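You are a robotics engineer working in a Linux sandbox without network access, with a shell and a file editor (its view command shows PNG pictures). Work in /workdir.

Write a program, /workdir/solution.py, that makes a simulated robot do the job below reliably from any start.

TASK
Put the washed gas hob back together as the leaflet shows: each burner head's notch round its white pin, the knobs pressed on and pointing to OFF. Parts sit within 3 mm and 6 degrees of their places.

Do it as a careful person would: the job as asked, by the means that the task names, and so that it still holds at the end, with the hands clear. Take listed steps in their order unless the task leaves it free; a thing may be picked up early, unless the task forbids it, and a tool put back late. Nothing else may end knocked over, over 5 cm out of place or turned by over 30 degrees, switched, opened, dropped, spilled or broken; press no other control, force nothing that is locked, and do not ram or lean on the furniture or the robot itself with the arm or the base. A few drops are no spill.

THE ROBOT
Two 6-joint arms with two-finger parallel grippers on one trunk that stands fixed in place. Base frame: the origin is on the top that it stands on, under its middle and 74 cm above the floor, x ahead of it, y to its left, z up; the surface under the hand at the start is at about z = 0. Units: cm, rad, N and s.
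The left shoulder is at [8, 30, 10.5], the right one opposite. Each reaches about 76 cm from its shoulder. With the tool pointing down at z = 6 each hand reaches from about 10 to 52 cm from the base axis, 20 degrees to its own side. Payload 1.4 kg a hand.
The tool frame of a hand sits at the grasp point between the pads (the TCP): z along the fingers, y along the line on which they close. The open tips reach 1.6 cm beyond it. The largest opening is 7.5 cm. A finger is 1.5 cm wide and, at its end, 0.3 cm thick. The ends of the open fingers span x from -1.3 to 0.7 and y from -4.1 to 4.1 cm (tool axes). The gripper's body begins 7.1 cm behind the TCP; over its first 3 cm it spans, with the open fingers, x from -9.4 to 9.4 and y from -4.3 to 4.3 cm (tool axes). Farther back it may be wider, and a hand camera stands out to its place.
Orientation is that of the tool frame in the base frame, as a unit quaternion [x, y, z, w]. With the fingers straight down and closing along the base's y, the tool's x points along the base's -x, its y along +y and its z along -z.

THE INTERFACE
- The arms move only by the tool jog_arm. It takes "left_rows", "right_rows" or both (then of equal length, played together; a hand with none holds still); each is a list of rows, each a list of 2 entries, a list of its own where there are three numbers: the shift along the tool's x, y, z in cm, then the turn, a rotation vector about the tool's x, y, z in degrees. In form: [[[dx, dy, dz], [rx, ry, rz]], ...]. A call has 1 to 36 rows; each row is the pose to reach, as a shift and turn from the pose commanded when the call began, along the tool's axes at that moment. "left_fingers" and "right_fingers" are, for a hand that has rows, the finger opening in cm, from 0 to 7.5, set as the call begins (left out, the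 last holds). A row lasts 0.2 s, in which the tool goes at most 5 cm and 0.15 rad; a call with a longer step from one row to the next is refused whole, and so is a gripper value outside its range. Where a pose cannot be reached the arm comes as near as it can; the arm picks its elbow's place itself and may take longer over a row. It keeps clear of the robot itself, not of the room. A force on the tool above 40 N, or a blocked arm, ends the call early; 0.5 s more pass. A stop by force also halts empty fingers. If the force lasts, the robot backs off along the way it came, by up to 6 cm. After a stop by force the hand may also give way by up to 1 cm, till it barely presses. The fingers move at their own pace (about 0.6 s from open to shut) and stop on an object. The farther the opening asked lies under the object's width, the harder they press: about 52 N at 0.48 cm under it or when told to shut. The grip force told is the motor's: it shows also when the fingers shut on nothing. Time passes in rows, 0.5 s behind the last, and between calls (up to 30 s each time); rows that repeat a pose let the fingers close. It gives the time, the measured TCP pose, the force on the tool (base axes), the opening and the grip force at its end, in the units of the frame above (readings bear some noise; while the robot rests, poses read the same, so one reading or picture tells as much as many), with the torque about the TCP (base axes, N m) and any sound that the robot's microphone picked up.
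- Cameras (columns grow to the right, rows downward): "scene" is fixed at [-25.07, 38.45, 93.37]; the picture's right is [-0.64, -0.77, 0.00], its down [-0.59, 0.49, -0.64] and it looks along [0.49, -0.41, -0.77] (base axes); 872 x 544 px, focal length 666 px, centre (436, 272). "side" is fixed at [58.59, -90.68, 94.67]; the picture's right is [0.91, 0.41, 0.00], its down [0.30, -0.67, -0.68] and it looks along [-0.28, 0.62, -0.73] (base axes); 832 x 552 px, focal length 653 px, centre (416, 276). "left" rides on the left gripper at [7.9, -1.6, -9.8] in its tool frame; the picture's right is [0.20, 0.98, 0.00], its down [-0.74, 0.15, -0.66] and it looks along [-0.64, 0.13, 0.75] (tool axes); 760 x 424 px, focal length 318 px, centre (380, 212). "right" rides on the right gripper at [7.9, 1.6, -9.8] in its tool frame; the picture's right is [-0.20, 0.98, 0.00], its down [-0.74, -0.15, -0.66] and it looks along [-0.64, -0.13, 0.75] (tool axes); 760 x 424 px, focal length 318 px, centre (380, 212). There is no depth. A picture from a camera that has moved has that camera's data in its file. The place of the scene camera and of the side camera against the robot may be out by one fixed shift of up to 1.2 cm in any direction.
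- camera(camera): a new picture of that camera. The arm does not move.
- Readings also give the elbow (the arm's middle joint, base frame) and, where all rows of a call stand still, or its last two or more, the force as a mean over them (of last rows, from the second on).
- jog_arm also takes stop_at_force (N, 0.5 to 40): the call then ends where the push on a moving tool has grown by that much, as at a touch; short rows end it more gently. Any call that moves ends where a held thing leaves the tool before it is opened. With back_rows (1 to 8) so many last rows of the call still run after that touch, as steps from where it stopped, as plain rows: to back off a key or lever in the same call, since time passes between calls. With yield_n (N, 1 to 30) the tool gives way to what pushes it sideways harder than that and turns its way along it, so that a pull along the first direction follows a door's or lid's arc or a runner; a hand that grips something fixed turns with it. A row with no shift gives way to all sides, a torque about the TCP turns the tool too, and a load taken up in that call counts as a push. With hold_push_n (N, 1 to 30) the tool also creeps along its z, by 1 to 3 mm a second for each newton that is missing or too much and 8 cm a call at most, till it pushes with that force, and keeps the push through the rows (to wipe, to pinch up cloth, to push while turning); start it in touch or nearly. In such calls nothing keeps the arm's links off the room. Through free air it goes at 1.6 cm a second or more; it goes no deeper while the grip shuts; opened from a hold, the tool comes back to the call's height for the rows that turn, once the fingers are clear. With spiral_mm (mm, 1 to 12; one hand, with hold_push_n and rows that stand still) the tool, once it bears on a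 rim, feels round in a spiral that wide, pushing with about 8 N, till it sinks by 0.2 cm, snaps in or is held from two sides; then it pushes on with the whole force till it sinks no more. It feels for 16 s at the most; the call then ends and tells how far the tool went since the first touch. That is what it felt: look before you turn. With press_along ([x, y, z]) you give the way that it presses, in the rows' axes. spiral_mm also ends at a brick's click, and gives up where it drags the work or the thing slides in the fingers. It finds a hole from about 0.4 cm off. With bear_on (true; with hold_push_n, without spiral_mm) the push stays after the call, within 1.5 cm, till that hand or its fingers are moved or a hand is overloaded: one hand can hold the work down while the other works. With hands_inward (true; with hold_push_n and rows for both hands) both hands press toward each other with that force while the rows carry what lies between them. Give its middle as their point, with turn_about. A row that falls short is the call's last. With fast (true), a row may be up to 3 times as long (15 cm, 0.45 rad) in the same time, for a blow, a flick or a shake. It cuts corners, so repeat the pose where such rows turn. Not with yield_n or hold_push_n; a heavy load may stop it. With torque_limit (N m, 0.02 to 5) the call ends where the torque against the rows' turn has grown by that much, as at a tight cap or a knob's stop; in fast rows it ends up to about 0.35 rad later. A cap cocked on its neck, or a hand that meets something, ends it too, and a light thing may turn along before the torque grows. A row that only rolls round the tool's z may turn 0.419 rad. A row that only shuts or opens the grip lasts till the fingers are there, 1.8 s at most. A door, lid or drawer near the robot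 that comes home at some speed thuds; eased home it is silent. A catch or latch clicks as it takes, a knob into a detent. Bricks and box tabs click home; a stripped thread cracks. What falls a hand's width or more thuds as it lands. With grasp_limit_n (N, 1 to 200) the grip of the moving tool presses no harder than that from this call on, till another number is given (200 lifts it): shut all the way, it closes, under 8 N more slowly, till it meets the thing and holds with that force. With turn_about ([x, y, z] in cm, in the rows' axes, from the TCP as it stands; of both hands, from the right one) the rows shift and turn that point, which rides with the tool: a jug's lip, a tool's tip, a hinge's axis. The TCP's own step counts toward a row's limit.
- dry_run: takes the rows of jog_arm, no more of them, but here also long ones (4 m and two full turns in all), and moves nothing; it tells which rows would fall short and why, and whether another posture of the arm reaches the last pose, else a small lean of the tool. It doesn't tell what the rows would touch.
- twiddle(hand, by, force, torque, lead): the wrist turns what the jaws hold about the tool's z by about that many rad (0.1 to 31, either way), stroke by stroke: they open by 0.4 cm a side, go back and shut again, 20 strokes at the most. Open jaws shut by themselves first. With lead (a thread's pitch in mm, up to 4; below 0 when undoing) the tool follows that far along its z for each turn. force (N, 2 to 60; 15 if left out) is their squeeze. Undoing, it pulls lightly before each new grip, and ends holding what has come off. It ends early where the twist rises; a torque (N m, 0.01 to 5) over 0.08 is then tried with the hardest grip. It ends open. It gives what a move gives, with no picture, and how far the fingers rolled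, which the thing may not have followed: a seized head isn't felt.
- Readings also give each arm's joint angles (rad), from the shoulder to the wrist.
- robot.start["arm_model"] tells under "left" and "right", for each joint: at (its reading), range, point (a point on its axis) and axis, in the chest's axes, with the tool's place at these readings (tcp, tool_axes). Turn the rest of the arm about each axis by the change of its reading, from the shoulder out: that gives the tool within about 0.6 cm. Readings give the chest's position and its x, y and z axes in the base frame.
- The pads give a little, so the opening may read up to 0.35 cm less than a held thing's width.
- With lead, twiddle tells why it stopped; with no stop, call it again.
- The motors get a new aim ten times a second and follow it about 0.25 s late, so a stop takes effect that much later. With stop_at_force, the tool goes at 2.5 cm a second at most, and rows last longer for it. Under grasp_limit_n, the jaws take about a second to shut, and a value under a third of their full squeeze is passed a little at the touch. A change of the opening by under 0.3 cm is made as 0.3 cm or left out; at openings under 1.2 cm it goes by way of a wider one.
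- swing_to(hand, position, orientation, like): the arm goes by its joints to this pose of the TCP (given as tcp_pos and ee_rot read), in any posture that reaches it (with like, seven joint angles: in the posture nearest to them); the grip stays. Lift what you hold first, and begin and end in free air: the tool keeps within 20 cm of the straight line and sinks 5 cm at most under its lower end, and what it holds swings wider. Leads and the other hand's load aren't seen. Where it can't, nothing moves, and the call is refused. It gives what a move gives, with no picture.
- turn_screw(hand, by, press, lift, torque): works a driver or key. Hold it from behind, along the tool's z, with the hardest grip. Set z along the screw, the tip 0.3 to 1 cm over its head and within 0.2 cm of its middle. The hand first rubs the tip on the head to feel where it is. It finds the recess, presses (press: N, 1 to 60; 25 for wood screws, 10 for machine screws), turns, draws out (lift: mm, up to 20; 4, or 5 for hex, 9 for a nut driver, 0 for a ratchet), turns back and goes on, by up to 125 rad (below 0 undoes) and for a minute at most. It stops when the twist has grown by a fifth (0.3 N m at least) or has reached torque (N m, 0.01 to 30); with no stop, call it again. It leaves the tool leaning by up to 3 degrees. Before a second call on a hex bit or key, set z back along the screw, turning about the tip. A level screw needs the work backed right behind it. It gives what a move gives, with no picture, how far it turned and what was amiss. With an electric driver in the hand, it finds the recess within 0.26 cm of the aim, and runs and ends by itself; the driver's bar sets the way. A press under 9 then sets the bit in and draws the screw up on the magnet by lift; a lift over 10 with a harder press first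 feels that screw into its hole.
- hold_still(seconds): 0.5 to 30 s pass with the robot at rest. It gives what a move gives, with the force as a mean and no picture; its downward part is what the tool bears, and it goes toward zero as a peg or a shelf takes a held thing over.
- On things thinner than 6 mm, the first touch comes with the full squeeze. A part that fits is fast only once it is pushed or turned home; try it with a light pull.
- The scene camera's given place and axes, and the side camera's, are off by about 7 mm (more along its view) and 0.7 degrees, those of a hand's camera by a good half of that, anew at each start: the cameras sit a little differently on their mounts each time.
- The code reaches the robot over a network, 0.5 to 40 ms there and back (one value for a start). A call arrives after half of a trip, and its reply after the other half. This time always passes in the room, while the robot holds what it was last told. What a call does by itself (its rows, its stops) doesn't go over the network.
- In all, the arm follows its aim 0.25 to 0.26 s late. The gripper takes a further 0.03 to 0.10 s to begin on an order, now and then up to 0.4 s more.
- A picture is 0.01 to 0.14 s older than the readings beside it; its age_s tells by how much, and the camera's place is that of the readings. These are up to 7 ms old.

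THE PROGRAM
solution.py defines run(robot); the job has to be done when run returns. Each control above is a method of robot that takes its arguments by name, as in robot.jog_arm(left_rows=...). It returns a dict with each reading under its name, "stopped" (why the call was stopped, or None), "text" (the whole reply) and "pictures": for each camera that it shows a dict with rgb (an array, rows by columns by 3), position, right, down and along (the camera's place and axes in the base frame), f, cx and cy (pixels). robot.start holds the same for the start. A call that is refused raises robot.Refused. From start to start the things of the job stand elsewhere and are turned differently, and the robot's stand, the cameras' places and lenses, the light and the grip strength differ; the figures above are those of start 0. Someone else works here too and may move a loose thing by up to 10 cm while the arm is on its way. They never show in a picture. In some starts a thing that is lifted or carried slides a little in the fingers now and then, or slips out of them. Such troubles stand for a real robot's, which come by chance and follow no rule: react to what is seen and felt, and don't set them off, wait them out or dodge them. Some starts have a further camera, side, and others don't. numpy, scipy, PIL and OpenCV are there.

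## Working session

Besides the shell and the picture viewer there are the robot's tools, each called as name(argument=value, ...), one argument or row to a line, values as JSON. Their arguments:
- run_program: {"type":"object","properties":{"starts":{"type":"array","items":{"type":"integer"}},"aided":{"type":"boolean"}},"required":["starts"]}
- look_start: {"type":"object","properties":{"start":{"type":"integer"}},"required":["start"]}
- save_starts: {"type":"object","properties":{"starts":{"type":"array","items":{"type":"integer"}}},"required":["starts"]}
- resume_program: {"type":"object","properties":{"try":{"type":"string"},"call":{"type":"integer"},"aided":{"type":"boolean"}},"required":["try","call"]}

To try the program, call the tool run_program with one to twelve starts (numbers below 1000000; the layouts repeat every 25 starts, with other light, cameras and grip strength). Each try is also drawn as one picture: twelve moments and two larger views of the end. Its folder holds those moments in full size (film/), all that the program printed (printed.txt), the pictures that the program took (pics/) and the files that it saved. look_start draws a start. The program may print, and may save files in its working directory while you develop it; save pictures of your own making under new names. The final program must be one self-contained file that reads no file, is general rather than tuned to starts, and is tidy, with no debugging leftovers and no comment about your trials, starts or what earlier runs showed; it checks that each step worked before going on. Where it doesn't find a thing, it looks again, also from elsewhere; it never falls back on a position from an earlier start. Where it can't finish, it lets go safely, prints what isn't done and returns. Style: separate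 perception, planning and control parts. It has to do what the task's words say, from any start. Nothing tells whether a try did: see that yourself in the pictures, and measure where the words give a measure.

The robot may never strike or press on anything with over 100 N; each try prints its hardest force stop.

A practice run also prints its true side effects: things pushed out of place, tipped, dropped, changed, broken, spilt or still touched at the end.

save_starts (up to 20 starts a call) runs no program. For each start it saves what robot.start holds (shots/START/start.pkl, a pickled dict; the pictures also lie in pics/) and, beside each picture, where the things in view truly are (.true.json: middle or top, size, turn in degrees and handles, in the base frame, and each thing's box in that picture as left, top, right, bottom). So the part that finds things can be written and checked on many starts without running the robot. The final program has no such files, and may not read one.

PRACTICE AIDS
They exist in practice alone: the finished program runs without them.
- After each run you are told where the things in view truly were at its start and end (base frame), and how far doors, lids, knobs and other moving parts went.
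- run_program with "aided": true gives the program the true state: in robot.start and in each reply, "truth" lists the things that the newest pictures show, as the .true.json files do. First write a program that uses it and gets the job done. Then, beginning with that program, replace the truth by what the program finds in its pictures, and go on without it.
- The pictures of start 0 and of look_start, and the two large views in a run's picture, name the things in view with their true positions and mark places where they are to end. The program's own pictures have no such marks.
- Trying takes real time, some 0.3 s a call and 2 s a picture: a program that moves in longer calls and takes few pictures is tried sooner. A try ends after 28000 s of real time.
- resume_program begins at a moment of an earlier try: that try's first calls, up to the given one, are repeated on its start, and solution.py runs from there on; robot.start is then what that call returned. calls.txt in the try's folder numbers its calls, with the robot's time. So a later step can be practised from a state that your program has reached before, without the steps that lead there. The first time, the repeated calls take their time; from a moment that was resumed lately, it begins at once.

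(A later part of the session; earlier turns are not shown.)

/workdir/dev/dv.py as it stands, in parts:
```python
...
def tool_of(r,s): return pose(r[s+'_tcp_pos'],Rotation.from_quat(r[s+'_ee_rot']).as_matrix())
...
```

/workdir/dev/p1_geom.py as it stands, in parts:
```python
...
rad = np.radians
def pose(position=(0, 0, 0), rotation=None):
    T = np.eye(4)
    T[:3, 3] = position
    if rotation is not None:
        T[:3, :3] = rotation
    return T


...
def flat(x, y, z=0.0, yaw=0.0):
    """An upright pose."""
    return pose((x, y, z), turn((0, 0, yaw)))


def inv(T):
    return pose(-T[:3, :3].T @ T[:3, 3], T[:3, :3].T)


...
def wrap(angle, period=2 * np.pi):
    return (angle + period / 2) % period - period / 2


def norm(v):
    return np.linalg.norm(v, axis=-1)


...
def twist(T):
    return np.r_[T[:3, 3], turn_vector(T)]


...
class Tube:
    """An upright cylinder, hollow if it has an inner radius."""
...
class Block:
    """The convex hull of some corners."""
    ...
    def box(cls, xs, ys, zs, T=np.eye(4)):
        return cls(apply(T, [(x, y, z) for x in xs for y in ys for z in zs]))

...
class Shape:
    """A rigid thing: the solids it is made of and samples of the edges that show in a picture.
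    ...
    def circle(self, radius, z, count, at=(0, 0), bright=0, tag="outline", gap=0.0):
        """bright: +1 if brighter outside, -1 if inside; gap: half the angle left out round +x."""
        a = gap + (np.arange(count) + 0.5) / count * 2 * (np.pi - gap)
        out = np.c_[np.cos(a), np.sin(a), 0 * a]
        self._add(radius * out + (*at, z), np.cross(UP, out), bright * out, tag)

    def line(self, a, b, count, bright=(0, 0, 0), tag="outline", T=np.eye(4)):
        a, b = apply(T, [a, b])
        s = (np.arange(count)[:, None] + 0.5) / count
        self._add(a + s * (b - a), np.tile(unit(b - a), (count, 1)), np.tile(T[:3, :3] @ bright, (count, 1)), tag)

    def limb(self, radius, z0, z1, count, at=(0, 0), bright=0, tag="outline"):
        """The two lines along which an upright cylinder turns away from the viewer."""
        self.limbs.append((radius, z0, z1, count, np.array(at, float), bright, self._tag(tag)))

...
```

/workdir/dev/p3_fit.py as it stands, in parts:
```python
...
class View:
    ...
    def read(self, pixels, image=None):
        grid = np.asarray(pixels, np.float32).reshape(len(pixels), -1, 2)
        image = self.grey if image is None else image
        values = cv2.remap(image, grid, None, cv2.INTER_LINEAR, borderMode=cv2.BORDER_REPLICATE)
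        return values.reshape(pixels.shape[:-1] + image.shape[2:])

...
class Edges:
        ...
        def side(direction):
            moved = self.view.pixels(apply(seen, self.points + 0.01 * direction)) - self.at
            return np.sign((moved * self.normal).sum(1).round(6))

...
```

View /tmp/a.png

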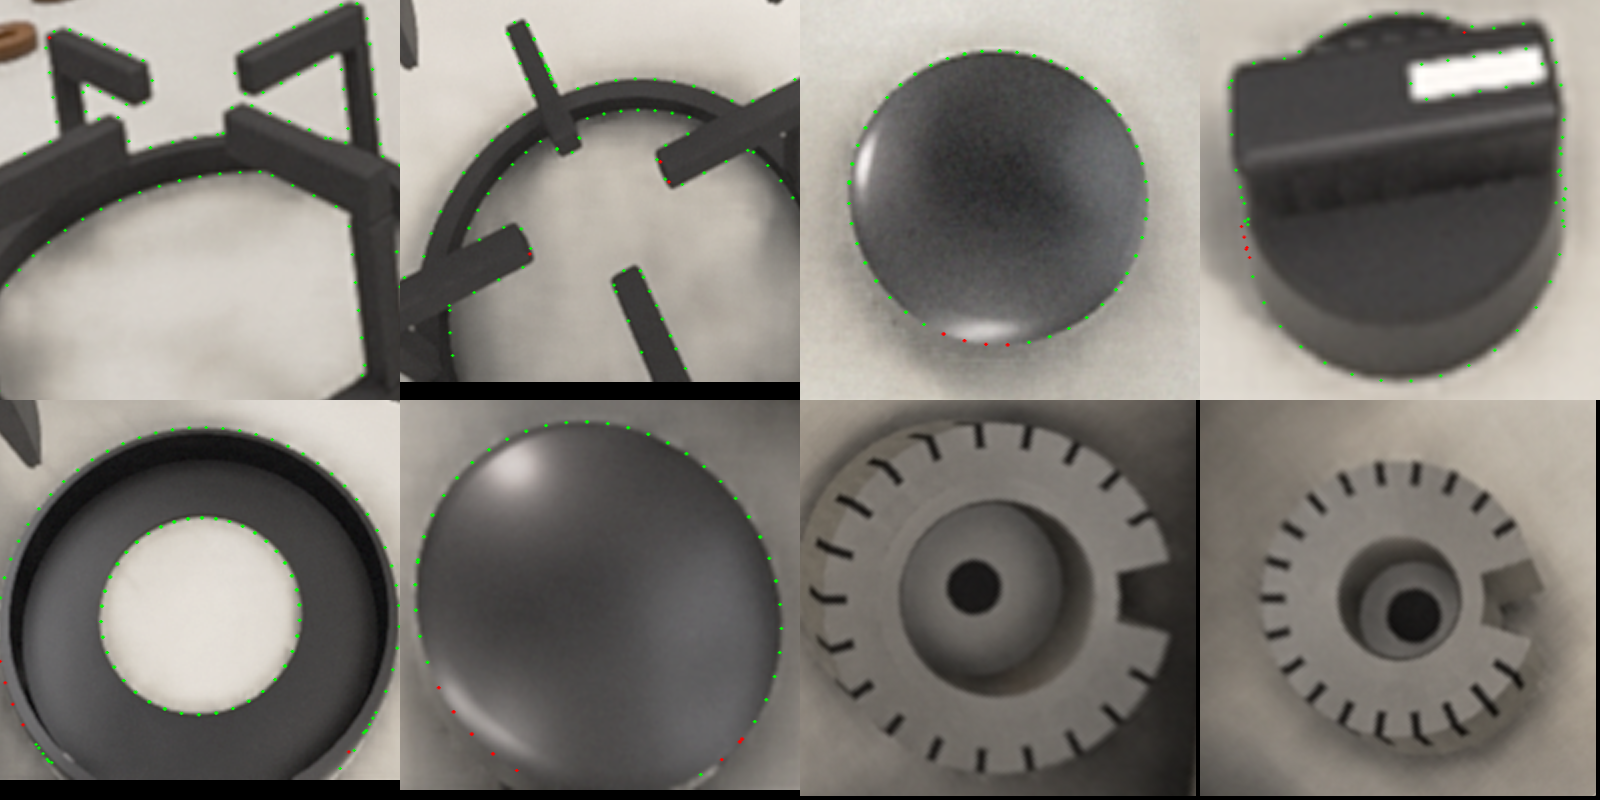

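```bash
cd /workdir/dev; cat > p2_models.py <<'EOF'
# ======================================================================================
# What the things look like
# ======================================================================================
# The hob's frame lies in the middle of its top, x towards the back (where OFF is), y to the left.
# A part's frame lies under its middle; x is a head's notch, a knob's mark or a support's prong.

HOB_TOP = 5.0
HOB_HALF = (12.3, 18.7)
BURNERS = {"large": (3.78, 9.52), "small": (3.78, -9.52)}
SPINDLES = [(-8.54, 6.01), (-8.54, -6.01)]
DOTS = [(x + dx, y + dy, r) for x, y in SPINDLES for dx, dy, r in ((0, 3.0, 0.42), (-2.17, 1.925, 0.23))]
FLANGE = 3.15
CUP_TOP = 2.3
SPINDLE_TOP = 1.4
HEAD_BOTTOM, HEAD_TOP = 1.15, 2.56
CAP_BOTTOM, CAP_RIM = 0.6, 1.25
KNOB_BASE, KNOB_TOP = 1.3, 2.92
FINGER_TIP = 1.27
FINGER_LEVELS = [(FINGER_TIP, -0.52, 0.66, 0, 0.26), (-1.425, -2.62, 0.68, 0, 0.745), (-5.3, -6.49, 0.7, 0.36, 2.353)]


def hob_shape():
    shape, (hx, hy) = Shape(), HOB_HALF
    shape.solids.append(Block.box((0.1 - hx, hx - 0.1), (0.1 - hy, hy - 0.1), (-HOB_TOP, 0)))
    for s in (1, -1):
        shape.line((s * hx, 0.5 - hy, -0.05), (s * hx, hy - 0.5, -0.05), 36, tag="back" if s > 0 else "front")
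        shape.line((0.5 - hx, s * hy, -0.05), (hx - 0.5, s * hy, -0.05), 24, tag="side")
    for at, outer, inner, pin in ((BURNERS["large"], 1.95, 1.41, 2.49), (BURNERS["small"], 1.345, 0.815, 1.88)):
        pin = (at[0] - pin, at[1])
        shape.solids += [Tube(FLANGE, 0, 0.28, at=at), Tube(FLANGE - 0.12, 0, 0.4, at=at),
                         Tube(outer, 0, CUP_TOP, inner, at), Tube(0.255, 0, 2.9, at=pin)]
        shape.circle(FLANGE, 0, 36, at, tag="flange")
        shape.circle(FLANGE - 0.12, 0.4, 36, at, tag="flange")
        shape.circle(outer, CUP_TOP, 28, at, tag="cup")
        shape.circle(inner, CUP_TOP, 28, at, bright=1, tag="cup")
        shape.limb(outer, 0.4, CUP_TOP, 5, at, tag="cup")
        shape.limb(0.255, 0.4, 2.8, 6, pin, tag="pin")
    for at in SPINDLES:
        shape.solids.append(Tube(0.28, 0, SPINDLE_TOP - 0.12, at=at))
        shape.limb(0.28, 0.1, SPINDLE_TOP - 0.2, 7, at, 1, "spindle")
        shape.circle(0.28, 0, 8, at, 1, "spindle")
    for x, y, radius in DOTS:
        shape.circle(radius, 0.01, 14, (x, y), 1, "dot")
    return shape


def ring_shape():
    shape = Shape(dark=True)
    shape.solids += [Tube(5.9, 0, 1.78, 5.66), Tube(5.9, 0, 0.1, 3.16)]
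    for radius, z, count in ((5.9, 0, 64), (5.9, 1.78, 64), (3.16, 0, 44), (3.16, 0.1, 44), (5.66, 1.78, 44)):
        shape.circle(radius, z, count)
    shape.limb(5.9, 0, 1.78, 3)
    return shape


def support_shape():
    shape = Shape(dark=True)
    inner, outer, post, tip, half, under, top = 6.12, 6.92, 6.24, 2.06, 0.365, 4.95, 5.98
    shape.solids.append(Tube(outer, 0, 0.98, inner))
    for radius in (inner, outer):
        for z in (0, 0.98):
            shape.circle(radius, z, 56)
    for k in range(4):
        T = flat(0, 0, 0, k * np.pi / 2)
        shape.solids += [Block.box((tip, 6.88), (-half, half), (under, top), T),
                         Block.box((post, 6.88), (-half, half), (0, top), T)]
        for y in (-half, half):
            for a, b, count in (((tip, top), (6.88, top), 7), ((tip, under), (post, under), 6),
                                ((tip, under), (tip, top), 1), ((6.88, 1), (6.88, top), 6),
                                ((post, 1), (post, under), 6)):
                shape.line((a[0], y, a[1]), (b[0], y, b[1]), count, tag="prong", T=T)
        for x, z in ((tip, under), (tip, top), (6.88, top)):
            shape.line((x, -half, z), (x, half, z), 1, tag="prong", T=T)
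    return shape


def knob_shape():
    shape = Shape(dark=True)
    length, half, mark = 1.6, 0.46, (0.15, 1.465, 0.185)
    shape.solids += [Tube(1.78, 0, 0.2), Tube(1.68, 0, KNOB_BASE),
                     Block.box((-length, length), (-half, half), (KNOB_BASE, KNOB_TOP))]
    shape.circle(1.78, 0, 40)
    shape.circle(1.68, KNOB_BASE, 40)
    shape.limb(1.75, 0.1, KNOB_BASE - 0.1, 4)
    z = KNOB_TOP + 0.01
    for s in (1, -1):
        shape.line((0.1 - length, s * half, KNOB_TOP), (length - 0.1, s * half, KNOB_TOP), 10)
        shape.line((s * length, 0.1 - half, KNOB_TOP), (s * length, half - 0.1, KNOB_TOP), 3)
        for t in (1, -1):
            shape.line((s * length, t * half, KNOB_BASE), (s * length, t * half, KNOB_TOP - 0.1), 4)
        shape.line((mark[0], s * mark[2], z), (mark[1], s * mark[2], z), 6, (0, -s, 0), "mark")
        shape.line((mark[s < 0], -mark[2], z), (mark[s < 0], mark[2], z), 2, (s, 0, 0), "mark")
    return shape


def cap_shape(radius, spigot):
    shape = Shape(dark=True)
    shape.solids += [Tube(radius, CAP_BOTTOM, CAP_RIM), Tube(spigot, 0, CAP_BOTTOM)]
    shape.circle(radius, CAP_BOTTOM, 56)
    shape.circle(radius, CAP_RIM, 56)
    shape.limb(radius, CAP_BOTTOM, CAP_RIM, 2)
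    return shape


def head_shape(radius, recess, spigot, notch, first_slot):
    shape = Shape()
    shape.slots = np.linspace(first_slot, 2 * np.pi - first_slot, 19)
    shape.notch = notch
    shape.solids += [Tube(radius, HEAD_BOTTOM, HEAD_TOP, recess), Tube(radius, HEAD_BOTTOM, 1.76),
                     Tube(spigot, 0, HEAD_BOTTOM)]
    shape.circle(radius, HEAD_BOTTOM, 40, gap=notch)
    shape.limb(radius, HEAD_BOTTOM, HEAD_TOP, 4)
    shape.circle(recess, HEAD_TOP, 28, tag="recess")
    shape.circle(0.47, 1.77, 14, bright=1, tag="dot")
    for a in (shape.slots[1:] + shape.slots[:-1]) / 2:
        shape.line((radius, -0.15, HEAD_TOP), (radius, 0.15, HEAD_TOP), 2, T=flat(0, 0, 0, a))
    for s in (1, -1):
        for a in shape.slots:
            shape.line((radius - 0.33, s * 0.07, HEAD_TOP), (radius - 0.05, s * 0.07, HEAD_TOP), 1, (0, s, 0),
                       "slot", flat(0, 0, 0, a))
            shape.line((radius, s * 0.07, HEAD_TOP - 0.5), (radius, s * 0.07, HEAD_TOP - 0.1), 1, (0, s, 0),
                       "slot", flat(0, 0, 0, a))
        shape.line((radius - 0.85, 0, HEAD_TOP), (radius - 0.05, 0, HEAD_TOP), 4, tag="notch", T=flat(0, 0, 0, s * notch))
    shape.line((radius - 0.89, -0.35, HEAD_TOP), (radius - 0.89, 0.35, HEAD_TOP), 4, tag="notch")
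    return shape


def finger_shape(sign):
    """One finger of a shut gripper, in the tool's frame."""
    shape = Shape(dark=True)
    levels = [np.array([(x, sign * y, z) for x in (back, front) for y in (inner, outer)])
              for z, back, front, inner, outer in FINGER_LEVELS]
    for lower, upper in zip(levels, levels[1:]):
        shape.solids.append(Block(np.r_[lower, upper]))
        for a, b in zip(lower, upper):
            shape.line(a, b, 12)
    for i, j in ((0, 1), (2, 3), (0, 2), (1, 3)):
        shape.line(levels[0][i], levels[0][j], 2)
    shape.solids.append(Block.box((-8, 0.85), (sign * 0.2, sign * 2.5), (-9, -5.2)))
    return shape


def palm_shape():
    shape = Shape()
    shape.solids.append(Block.box((-9, 0.8), (-6.5, 6.5), (-12, -6.5)))
    return shape


class Kind:
    """A kind of part. `period` is the turn after which it is the same again (0 if it is round)."""

    def __init__(self, name, family, shape, radius, height, period, count):
        self.name, self.family, self.shape = name, family, shape
        self.radius, self.height, self.period, self.count = radius, height, period, count


HOB, PALM, FINGERS = hob_shape(), palm_shape(), {sign: finger_shape(sign) for sign in (1, -1)}
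RING = Kind("spill ring", "ring", ring_shape(), 5.9, 1.8, 0, 2)
SUPPORT = Kind("pan support", "support", support_shape(), 6.92, 6.1, np.pi / 2, 2)
KNOB = Kind("knob", "knob", knob_shape(), 1.78, KNOB_TOP, 2 * np.pi, 2)
HEADS = {"large": Kind("large burner head", "head", head_shape(2.91, 1.63, 1.35, rad(12), rad(29.4)), 2.91, 2.6, 2 * np.pi, 1),
         "small": Kind("small burner head", "head", head_shape(2.3, 1.02, 0.75, rad(16.5), rad(33.3)), 2.3, 2.6, 2 * np.pi, 1)}
CAPS = {"large": Kind("large burner cap", "cap", cap_shape(2.9, 1.5), 2.9, 1.5, 0, 1),
        "small": Kind("small burner cap", "cap", cap_shape(2.3, 0.9), 2.3, 1.5, 0, 1)}
KINDS = [RING, *HEADS.values(), *CAPS.values(), SUPPORT, KNOB]


EOF
cat > p4_kin.py <<'EOF'
# ======================================================================================
# The arms' kinematics
# ======================================================================================

DOWN = np.diag([-1.0, 1.0, -1.0])


def turns(axis, angles):
    """Rotation matrices about a coordinate axis, one for each angle."""
    angles = np.asarray(angles, float)
    i, j = (axis + 1) % 3, (axis + 2) % 3
    R = np.zeros(angles.shape + (3, 3))
    R[..., axis, axis] = 1
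    R[..., i, i] = R[..., j, j] = np.cos(angles)
    R[..., j, i] = np.sin(angles)
    R[..., i, j] = -R[..., j, i]
    return R


def poses(positions, rotations):
    T = np.zeros(np.broadcast_shapes(positions.shape[:-1], rotations.shape[:-2]) + (4, 4))
    T[..., :3, :3], T[..., :3, 3], T[..., 3, 3] = rotations, positions, 1
    return T


def tool_axes(heading, lean):
    """The fingers point down and lean towards `heading`; the camera is on the other side."""
    return turns(2, heading) @ turns(1, -np.asarray(lean)) @ DOWN


class Arm:
    """Joints, in this order: azimuth, shoulder, elbow, wrist pitch, wrist yaw, roll. All take arrays."""

    SHOULDER, UPPER, FORE, WRIST, HAND = (2.0, 0, 10.5), (0, 0, 26.4), (24.5, 0, 6.0), (7.4, 0, 0), (4.4, 0, 16.63)
    TOOL = np.array([[0.0, 0, 1], [0, 1, 0], [-1, 0, 0]])
    READINGS = [0, 1, 3, 4, 5, 6]
    ZERO = np.array([0, 0, np.pi / 2, 0, np.pi / 2, 0])

    def __init__(self, start, side):
        model = start["arm_model"][side]
        self.base = np.r_[np.add(model["point"][0], start["chest position"])[:2], 0]
        mirror = np.sign(model["axis"][0][2])
        self.signs = np.array([mirror, 1, 1, 1, -mirror, mirror])
        ends = (np.array(model["range"])[self.READINGS].T - self.ZERO) * self.signs
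        self.low, self.high = ends.min(0), ends.max(0)

    def joints(self, reading):
        return (np.array(reading)[self.READINGS] - self.ZERO) * self.signs

    def reading(self, q):
        return np.insert(q * self.signs + self.ZERO, 2, 0.0)

    def chain(self, q):
        """The tool's pose, the joints' places from shoulder to wrist, and the axes of the wrist's link."""
        q = np.asarray(q, float)
        R = turns(2, q[..., 0])
        places = [self.base + R @ self.SHOULDER]
        for i, link in ((1, self.UPPER), (2, self.FORE), (3, self.WRIST)):
            R = R @ turns(1, q[..., i])
            places.append(places[-1] + R @ link)
        axes = R @ turns(2, q[..., 4]) @ turns(0, q[..., 5]) @ self.TOOL
        return poses(places[-1] + axes @ self.HAND, axes), places, R

    def tool(self, q):
        return self.chain(q)[0]

    def solve(self, T):
        """The joints for tool poses, and by how many cm the arm could still stretch (below 0: out of reach)."""
        wrist = T[..., :3, 3] - T[..., :3, :3] @ self.HAND - self.base
        azimuth = np.arctan2(wrist[..., 1], wrist[..., 0])
        local = turns(2, -azimuth) @ T[..., :3, :3] @ self.TOOL.T
        pitch = np.arctan2(-local[..., 2, 0], local[..., 0, 0])
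        pitch = wrap(pitch - np.pi / 2) + np.pi / 2
        yaw = np.arcsin(np.clip(local[..., 1, 0], -1, 1))
        roll = np.arctan2(-local[..., 1, 2], local[..., 1, 1])
        out = norm(wrist[..., :2]) - self.WRIST[0] * np.cos(pitch) - self.SHOULDER[0]
        up = wrist[..., 2] + self.WRIST[0] * np.sin(pitch) - self.SHOULDER[2]
        upper, fore, span = self.UPPER[2], np.hypot(self.FORE[0], self.FORE[2]), np.hypot(out, up)
        bend = np.arccos(np.clip((span ** 2 - upper ** 2 - fore ** 2) / (2 * upper * fore), -1, 1))
        shoulder = np.arctan2(out, up) - np.arctan2(fore * np.sin(bend), upper + fore * np.cos(bend))
        elbow = bend - np.arctan2(self.FORE[0], self.FORE[2])
        q = np.stack([azimuth, shoulder, elbow, pitch - shoulder - elbow, yaw, roll], -1)
        return q, upper + fore - span

    def room(self, q):
        """How far the joints are from the nearest end of a range."""
        return np.minimum(q - self.low, self.high - q).min(-1)


EOF
cat > ex3.py <<'EOF'
import pickle
def run(robot):
    arm=Arm(robot.start,'right'); rng=np.random.default_rng(0); out=[]
    T0=pose([36,-30,10],tool_axes(0,0.2))
    robot.swing_to(hand='right',position=T0[:3,3].tolist(),orientation=Rotation.from_matrix(T0[:3,:3]).as_quat().tolist())
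    while len(out)<420:
        az=rng.uniform(-1.5,1.5) if len(out)<300 else rng.uniform(0.9,2.0); r=rng.uniform(8,26) if len(out)<300 else rng.uniform(14,36)
        T=pose(arm.base+[r*np.cos(az),r*np.sin(az),rng.uniform(2,14)],tool_axes(az+rng.uniform(-2.2,2.2),rng.uniform(-0.4,0.6)))
        q,sl=arm.solve(T)
        if sl<1 or arm.room(q)<0.05: continue
        qs=np.linspace(arm.solve(T0)[0],q,9)[1:]
        rows=[[(v:=twist(inv(T0)@t))[:3].tolist(),np.degrees(v[3:]).tolist()] for t in arm.tool(qs)]
        try:
            res=robot.dry_run(right_rows=rows); out.append((q,res['text']))
        except robot.Refused as e: out.append((q,'REFUSED '+str(e)))
    pickle.dump(out,open('dry.pkl','wb'))
EOF
cat p1_geom.py p4_kin.py ex3.py > ../solution.py; python3 - <<'EOF'
from dv import *
exec(open('p2_models.py').read());exec(open('p4_kin.py').read())
log,fl=pickle.load(open('../runs/004_start25/log.pkl','rb'));st=pickle.load(open('../shots/0/start.pkl','rb'))
for l in (log[1],log[17],log[36]):
    a=Arm(st,l['side']);q=a.joints(l['reading'][l['side']+'_joint angles']);T=tool_of(l['reading'],l['side'])
    print(twist(inv(T)@a.tool(q)).round(3),a.solve(T)[0]-q)
EOF
```

```text
[ 0.01 -0.01 -0.01  0.    0.   -0.  ] [-0.  0. -0.  0.  0. -0.]
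[-0.01 -0.01  0.01  0.    0.   -0.  ] [ 0. -0.  0. -0.  0.  0.]
[ 0.    0.    0.02 -0.    0.    0.  ] [ 0. -0. -0.  0. -0.  0.]
```

run_program(
  starts=[0],
)

```text
start 0: the program ran to its end; ended at 15 s after 421 calls; force stops 0; side effects: none; picture: runs/005_start0/film.png
truly, at the start (base frame, cm): spill ring middle [34.0, 8.6, 0.9], turned -135.0 degrees; large burner head middle [21.4, -14.4, 1.3], turned 97.0 degrees; large burner cap middle [20.4, -22.9, 0.8], turned 177.0 degrees; pan support middle [56.7, 24.8, 3.1], turned 157.0 degrees; spill ring middle [37.2, -48.7, 0.9], turned -81.0 degrees; small burner head middle [18.8, -31.1, 1.3], turned -55.0 degrees; small burner cap middle [19.1, 19.8, 0.8], turned -8.0 degrees; pan support middle [15.1, -63.2, 3.1], turned 94.0 degrees; hob knob middle [48.7, 4.4, 1.5], turned 179.0 degrees; hob knob middle [14.9, -38.9, 1.5], turned 134.0 degrees; new spray plate middle [39.5, 50.5, 0.8], turned -90.0 degrees; hob leaflet middle [63.8, -23.9, 13.3], turned -92.0 degrees; limescaled spray plate middle [28.5, 50.5, 0.8], turned -90.0 degrees; clamping knob middle [18.5, 51.5, 0.9], turned -90.0 degrees; spray head leaflet middle [56.4, 65.5, 13.3], turned -90.0 degrees
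truly, at the end (base frame, cm): spill ring middle [34.0, 8.6, 0.9], turned -135.0 degrees; large burner head middle [21.4, -14.4, 1.3], turned 97.0 degrees; large burner cap middle [20.4, -22.9, 0.8], turned 177.0 degrees; pan support middle [56.7, 24.8, 3.1], turned 157.0 degrees; spill ring middle [37.2, -48.7, 0.9], turned -81.0 degrees; small burner head middle [18.8, -31.1, 1.3], turned -55.0 degrees; small burner cap middle [19.1, 19.8, 0.8], turned -8.0 degrees; pan support middle [15.1, -63.2, 3.1], turned 94.0 degrees; hob knob middle [48.7, 4.4, 1.5], turned 179.0 degrees; hob knob middle [14.9, -38.9, 1.5], turned 134.0 degrees; new spray plate middle [39.5, 50.5, 0.8], turned -90.0 degrees; limescaled spray plate middle [28.5, 50.5, 0.8], turned -90.0 degrees; hob leaflet middle [63.8, -23.9, 13.3], turned -92.0 degrees; clamping knob middle [18.5, 51.5, 0.9], turned -90.0 degrees; spray head leaflet middle [56.4, 65.5, 13.3], turned -90.0 degrees
```

```bash
cd /workdir; ls; ls dev; cat dev/p1_geom.py
```

```text
dev
pics
runs
shots
solution.py
start0
tl.py
bundle.py
dims.pkl
dv.py
e1.py
ex1.py
ex2.py
ex3.py
f1.py
finger.pkl
g1.py
gf.py
gm.py
k1.py
kin.py
mont.py
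ov.py
p1_geom.py
p2_models.py
p3_fit.py
p4_kin.py
t1.py
tl2.py
import numpy as np
import cv2
from scipy.spatial import ConvexHull
from scipy.spatial.transform import Rotation

# ======================================================================================
# Geometry: poses are 4x4 matrices, lengths are in cm
# ======================================================================================

UP = np.array([0.0, 0.0, 1.0])
rad = np.radians


def pose(position=(0, 0, 0), rotation=None):
    T = np.eye(4)
    T[:3, 3] = position
    if rotation is not None:
        T[:3, :3] = rotation
    return T


def turn(vector):
    return cv2.Rodrigues(np.asarray(vector, float))[0]


def turn_vector(R):
    return Rotation.from_matrix(R[:3, :3]).as_rotvec()


def flat(x, y, z=0.0, yaw=0.0):
    """An upright pose."""
    return pose((x, y, z), turn((0, 0, yaw)))


def inv(T):
    return pose(-T[:3, :3].T @ T[:3, 3], T[:3, :3].T)


def apply(T, points):
    return np.asarray(points, float) @ T[:3, :3].T + T[:3, 3]


def shifted(T, shift):
    return pose(T[:3, 3] + shift, T[:3, :3])


def yaw_of(T):
    return np.arctan2(T[1, 0] - T[0, 1], T[0, 0] + T[1, 1])


def tilt_of(T):
    return np.arccos(np.clip(T[2, 2], -1, 1))


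def wrap(angle, period=2 * np.pi):
    return (angle + period / 2) % period - period / 2


def norm(v):
    return np.linalg.norm(v, axis=-1)


def unit(v):
    return v / (norm(v)[..., None] + 1e-12)


def twist(T):
    return np.r_[T[:3, 3], turn_vector(T)]


def from_twist(v):
    return pose(v[:3], turn(v[3:]))


class Tube:
    """An upright cylinder, hollow if it has an inner radius."""

    def __init__(self, radius, z0, z1, inner=0.0, at=(0.0, 0.0)):
        self.radius, self.z0, self.z1, self.inner, self.at = radius, z0, z1, inner, np.array(at, float)

    def entry(self, origin, rays, shrink):
        """Ray parameter at which each ray enters the solid (inf where it misses)."""
        o, d = origin[:2] - self.at, rays[:, :2]
        a, b = (d * d).sum(1) + 1e-12, d @ o

        def span(r):
            square = b * b - a * (o @ o - r * r)
            root = np.sqrt(np.maximum(square, 0))
            return (-b - root) / a, (-b + root) / a, square > 0

        dz = np.where(np.abs(rays[:, 2]) < 1e-9, 1e-9, rays[:, 2])
        ta, tb = (self.z0 + shrink - origin[2]) / dz, (self.z1 - shrink - origin[2]) / dz
        near, far, hit = span(self.radius - shrink)
        near = np.maximum(np.maximum(near, np.minimum(ta, tb)), 0)
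        far = np.minimum(far, np.maximum(ta, tb))
        if self.inner:
            near_in, far_in, hit_in = span(self.inner + shrink)
            near = np.where(hit_in & (near >= near_in) & (near < far_in), far_in, near)
        return np.where(hit & (near < far), near, np.inf)


class Block:
    """The convex hull of some corners."""

    def __init__(self, corners):
        self.corners = np.asarray(corners, float)
        self.planes = np.unique(ConvexHull(self.corners).equations.round(5), axis=0)

    @classmethod
    def box(cls, xs, ys, zs, T=np.eye(4)):
        return cls(apply(T, [(x, y, z) for x in xs for y in ys for z in zs]))

    def entry(self, origin, rays, shrink):
        rate = rays @ self.planes[:, :3].T
        rate = np.where(np.abs(rate) < 1e-9, 1e-9, rate)
        t = -(self.planes[:, :3] @ origin + self.planes[:, 3] + shrink) / rate
        near = np.maximum(np.where(rate < 0, t, -np.inf).max(1), 0)
        far = np.where(rate > 0, t, np.inf).min(1)
        return np.where(near < far, near, np.inf)


class Shape:
    """A rigid thing: the solids it is made of and samples of the edges that show in a picture.

    Each sample has a point, a tangent, a direction towards its brighter side (or zero) and a tag.
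    """

    def __init__(self, dark=False):
        self.dark = dark
        self.solids, self.limbs, self.tags = [], [], []
        self.samples = np.zeros((0, 10))

    def _tag(self, tag):
        if tag not in self.tags:
            self.tags.append(tag)
        return self.tags.index(tag)

    def _add(self, points, tangents, bright, tag):
        rows = np.c_[points, tangents, bright, np.full(len(points), self._tag(tag))]
        self.samples = np.r_[self.samples, rows]

    def circle(self, radius, z, count, at=(0, 0), bright=0, tag="outline", gap=0.0):
        """bright: +1 if brighter outside, -1 if inside; gap: half the angle left out round +x."""
        a = gap + (np.arange(count) + 0.5) / count * 2 * (np.pi - gap)
        out = np.c_[np.cos(a), np.sin(a), 0 * a]
        self._add(radius * out + (*at, z), np.cross(UP, out), bright * out, tag)

    def line(self, a, b, count, bright=(0, 0, 0), tag="outline", T=np.eye(4)):
        a, b = apply(T, [a, b])
        s = (np.arange(count)[:, None] + 0.5) / count
        self._add(a + s * (b - a), np.tile(unit(b - a), (count, 1)), np.tile(T[:3, :3] @ bright, (count, 1)), tag)

    def limb(self, radius, z0, z1, count, at=(0, 0), bright=0, tag="outline"):
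        """The two lines along which an upright cylinder turns away from the viewer."""
        self.limbs.append((radius, z0, z1, count, np.array(at, float), bright, self._tag(tag)))

    def edges(self, eye):
        rows = [self.samples]
        for radius, z0, z1, count, at, bright, tag in self.limbs:
            d = eye[:2] - at
            z = z0 + (np.arange(count) + 0.5) / count * (z1 - z0)
            for sign in (-1, 1):
                a = np.arctan2(d[1], d[0]) + sign * np.arccos(min(1.0, radius / (norm(d) + 1e-9)))
                out = np.array([np.cos(a), np.sin(a), 0])
                row = np.tile(np.r_[at + radius * out[:2], 0, UP, bright * out, tag], (count, 1))
                row[:, 2] = z
                rows.append(row)
        return np.concatenate(rows)

    def entry(self, T, origin, rays, shrink=0.03):
        origin, rays = apply(inv(T), origin), rays @ T[:3, :3]
        return np.min([solid.entry(origin, rays, shrink) for solid in self.solids], axis=0)
```

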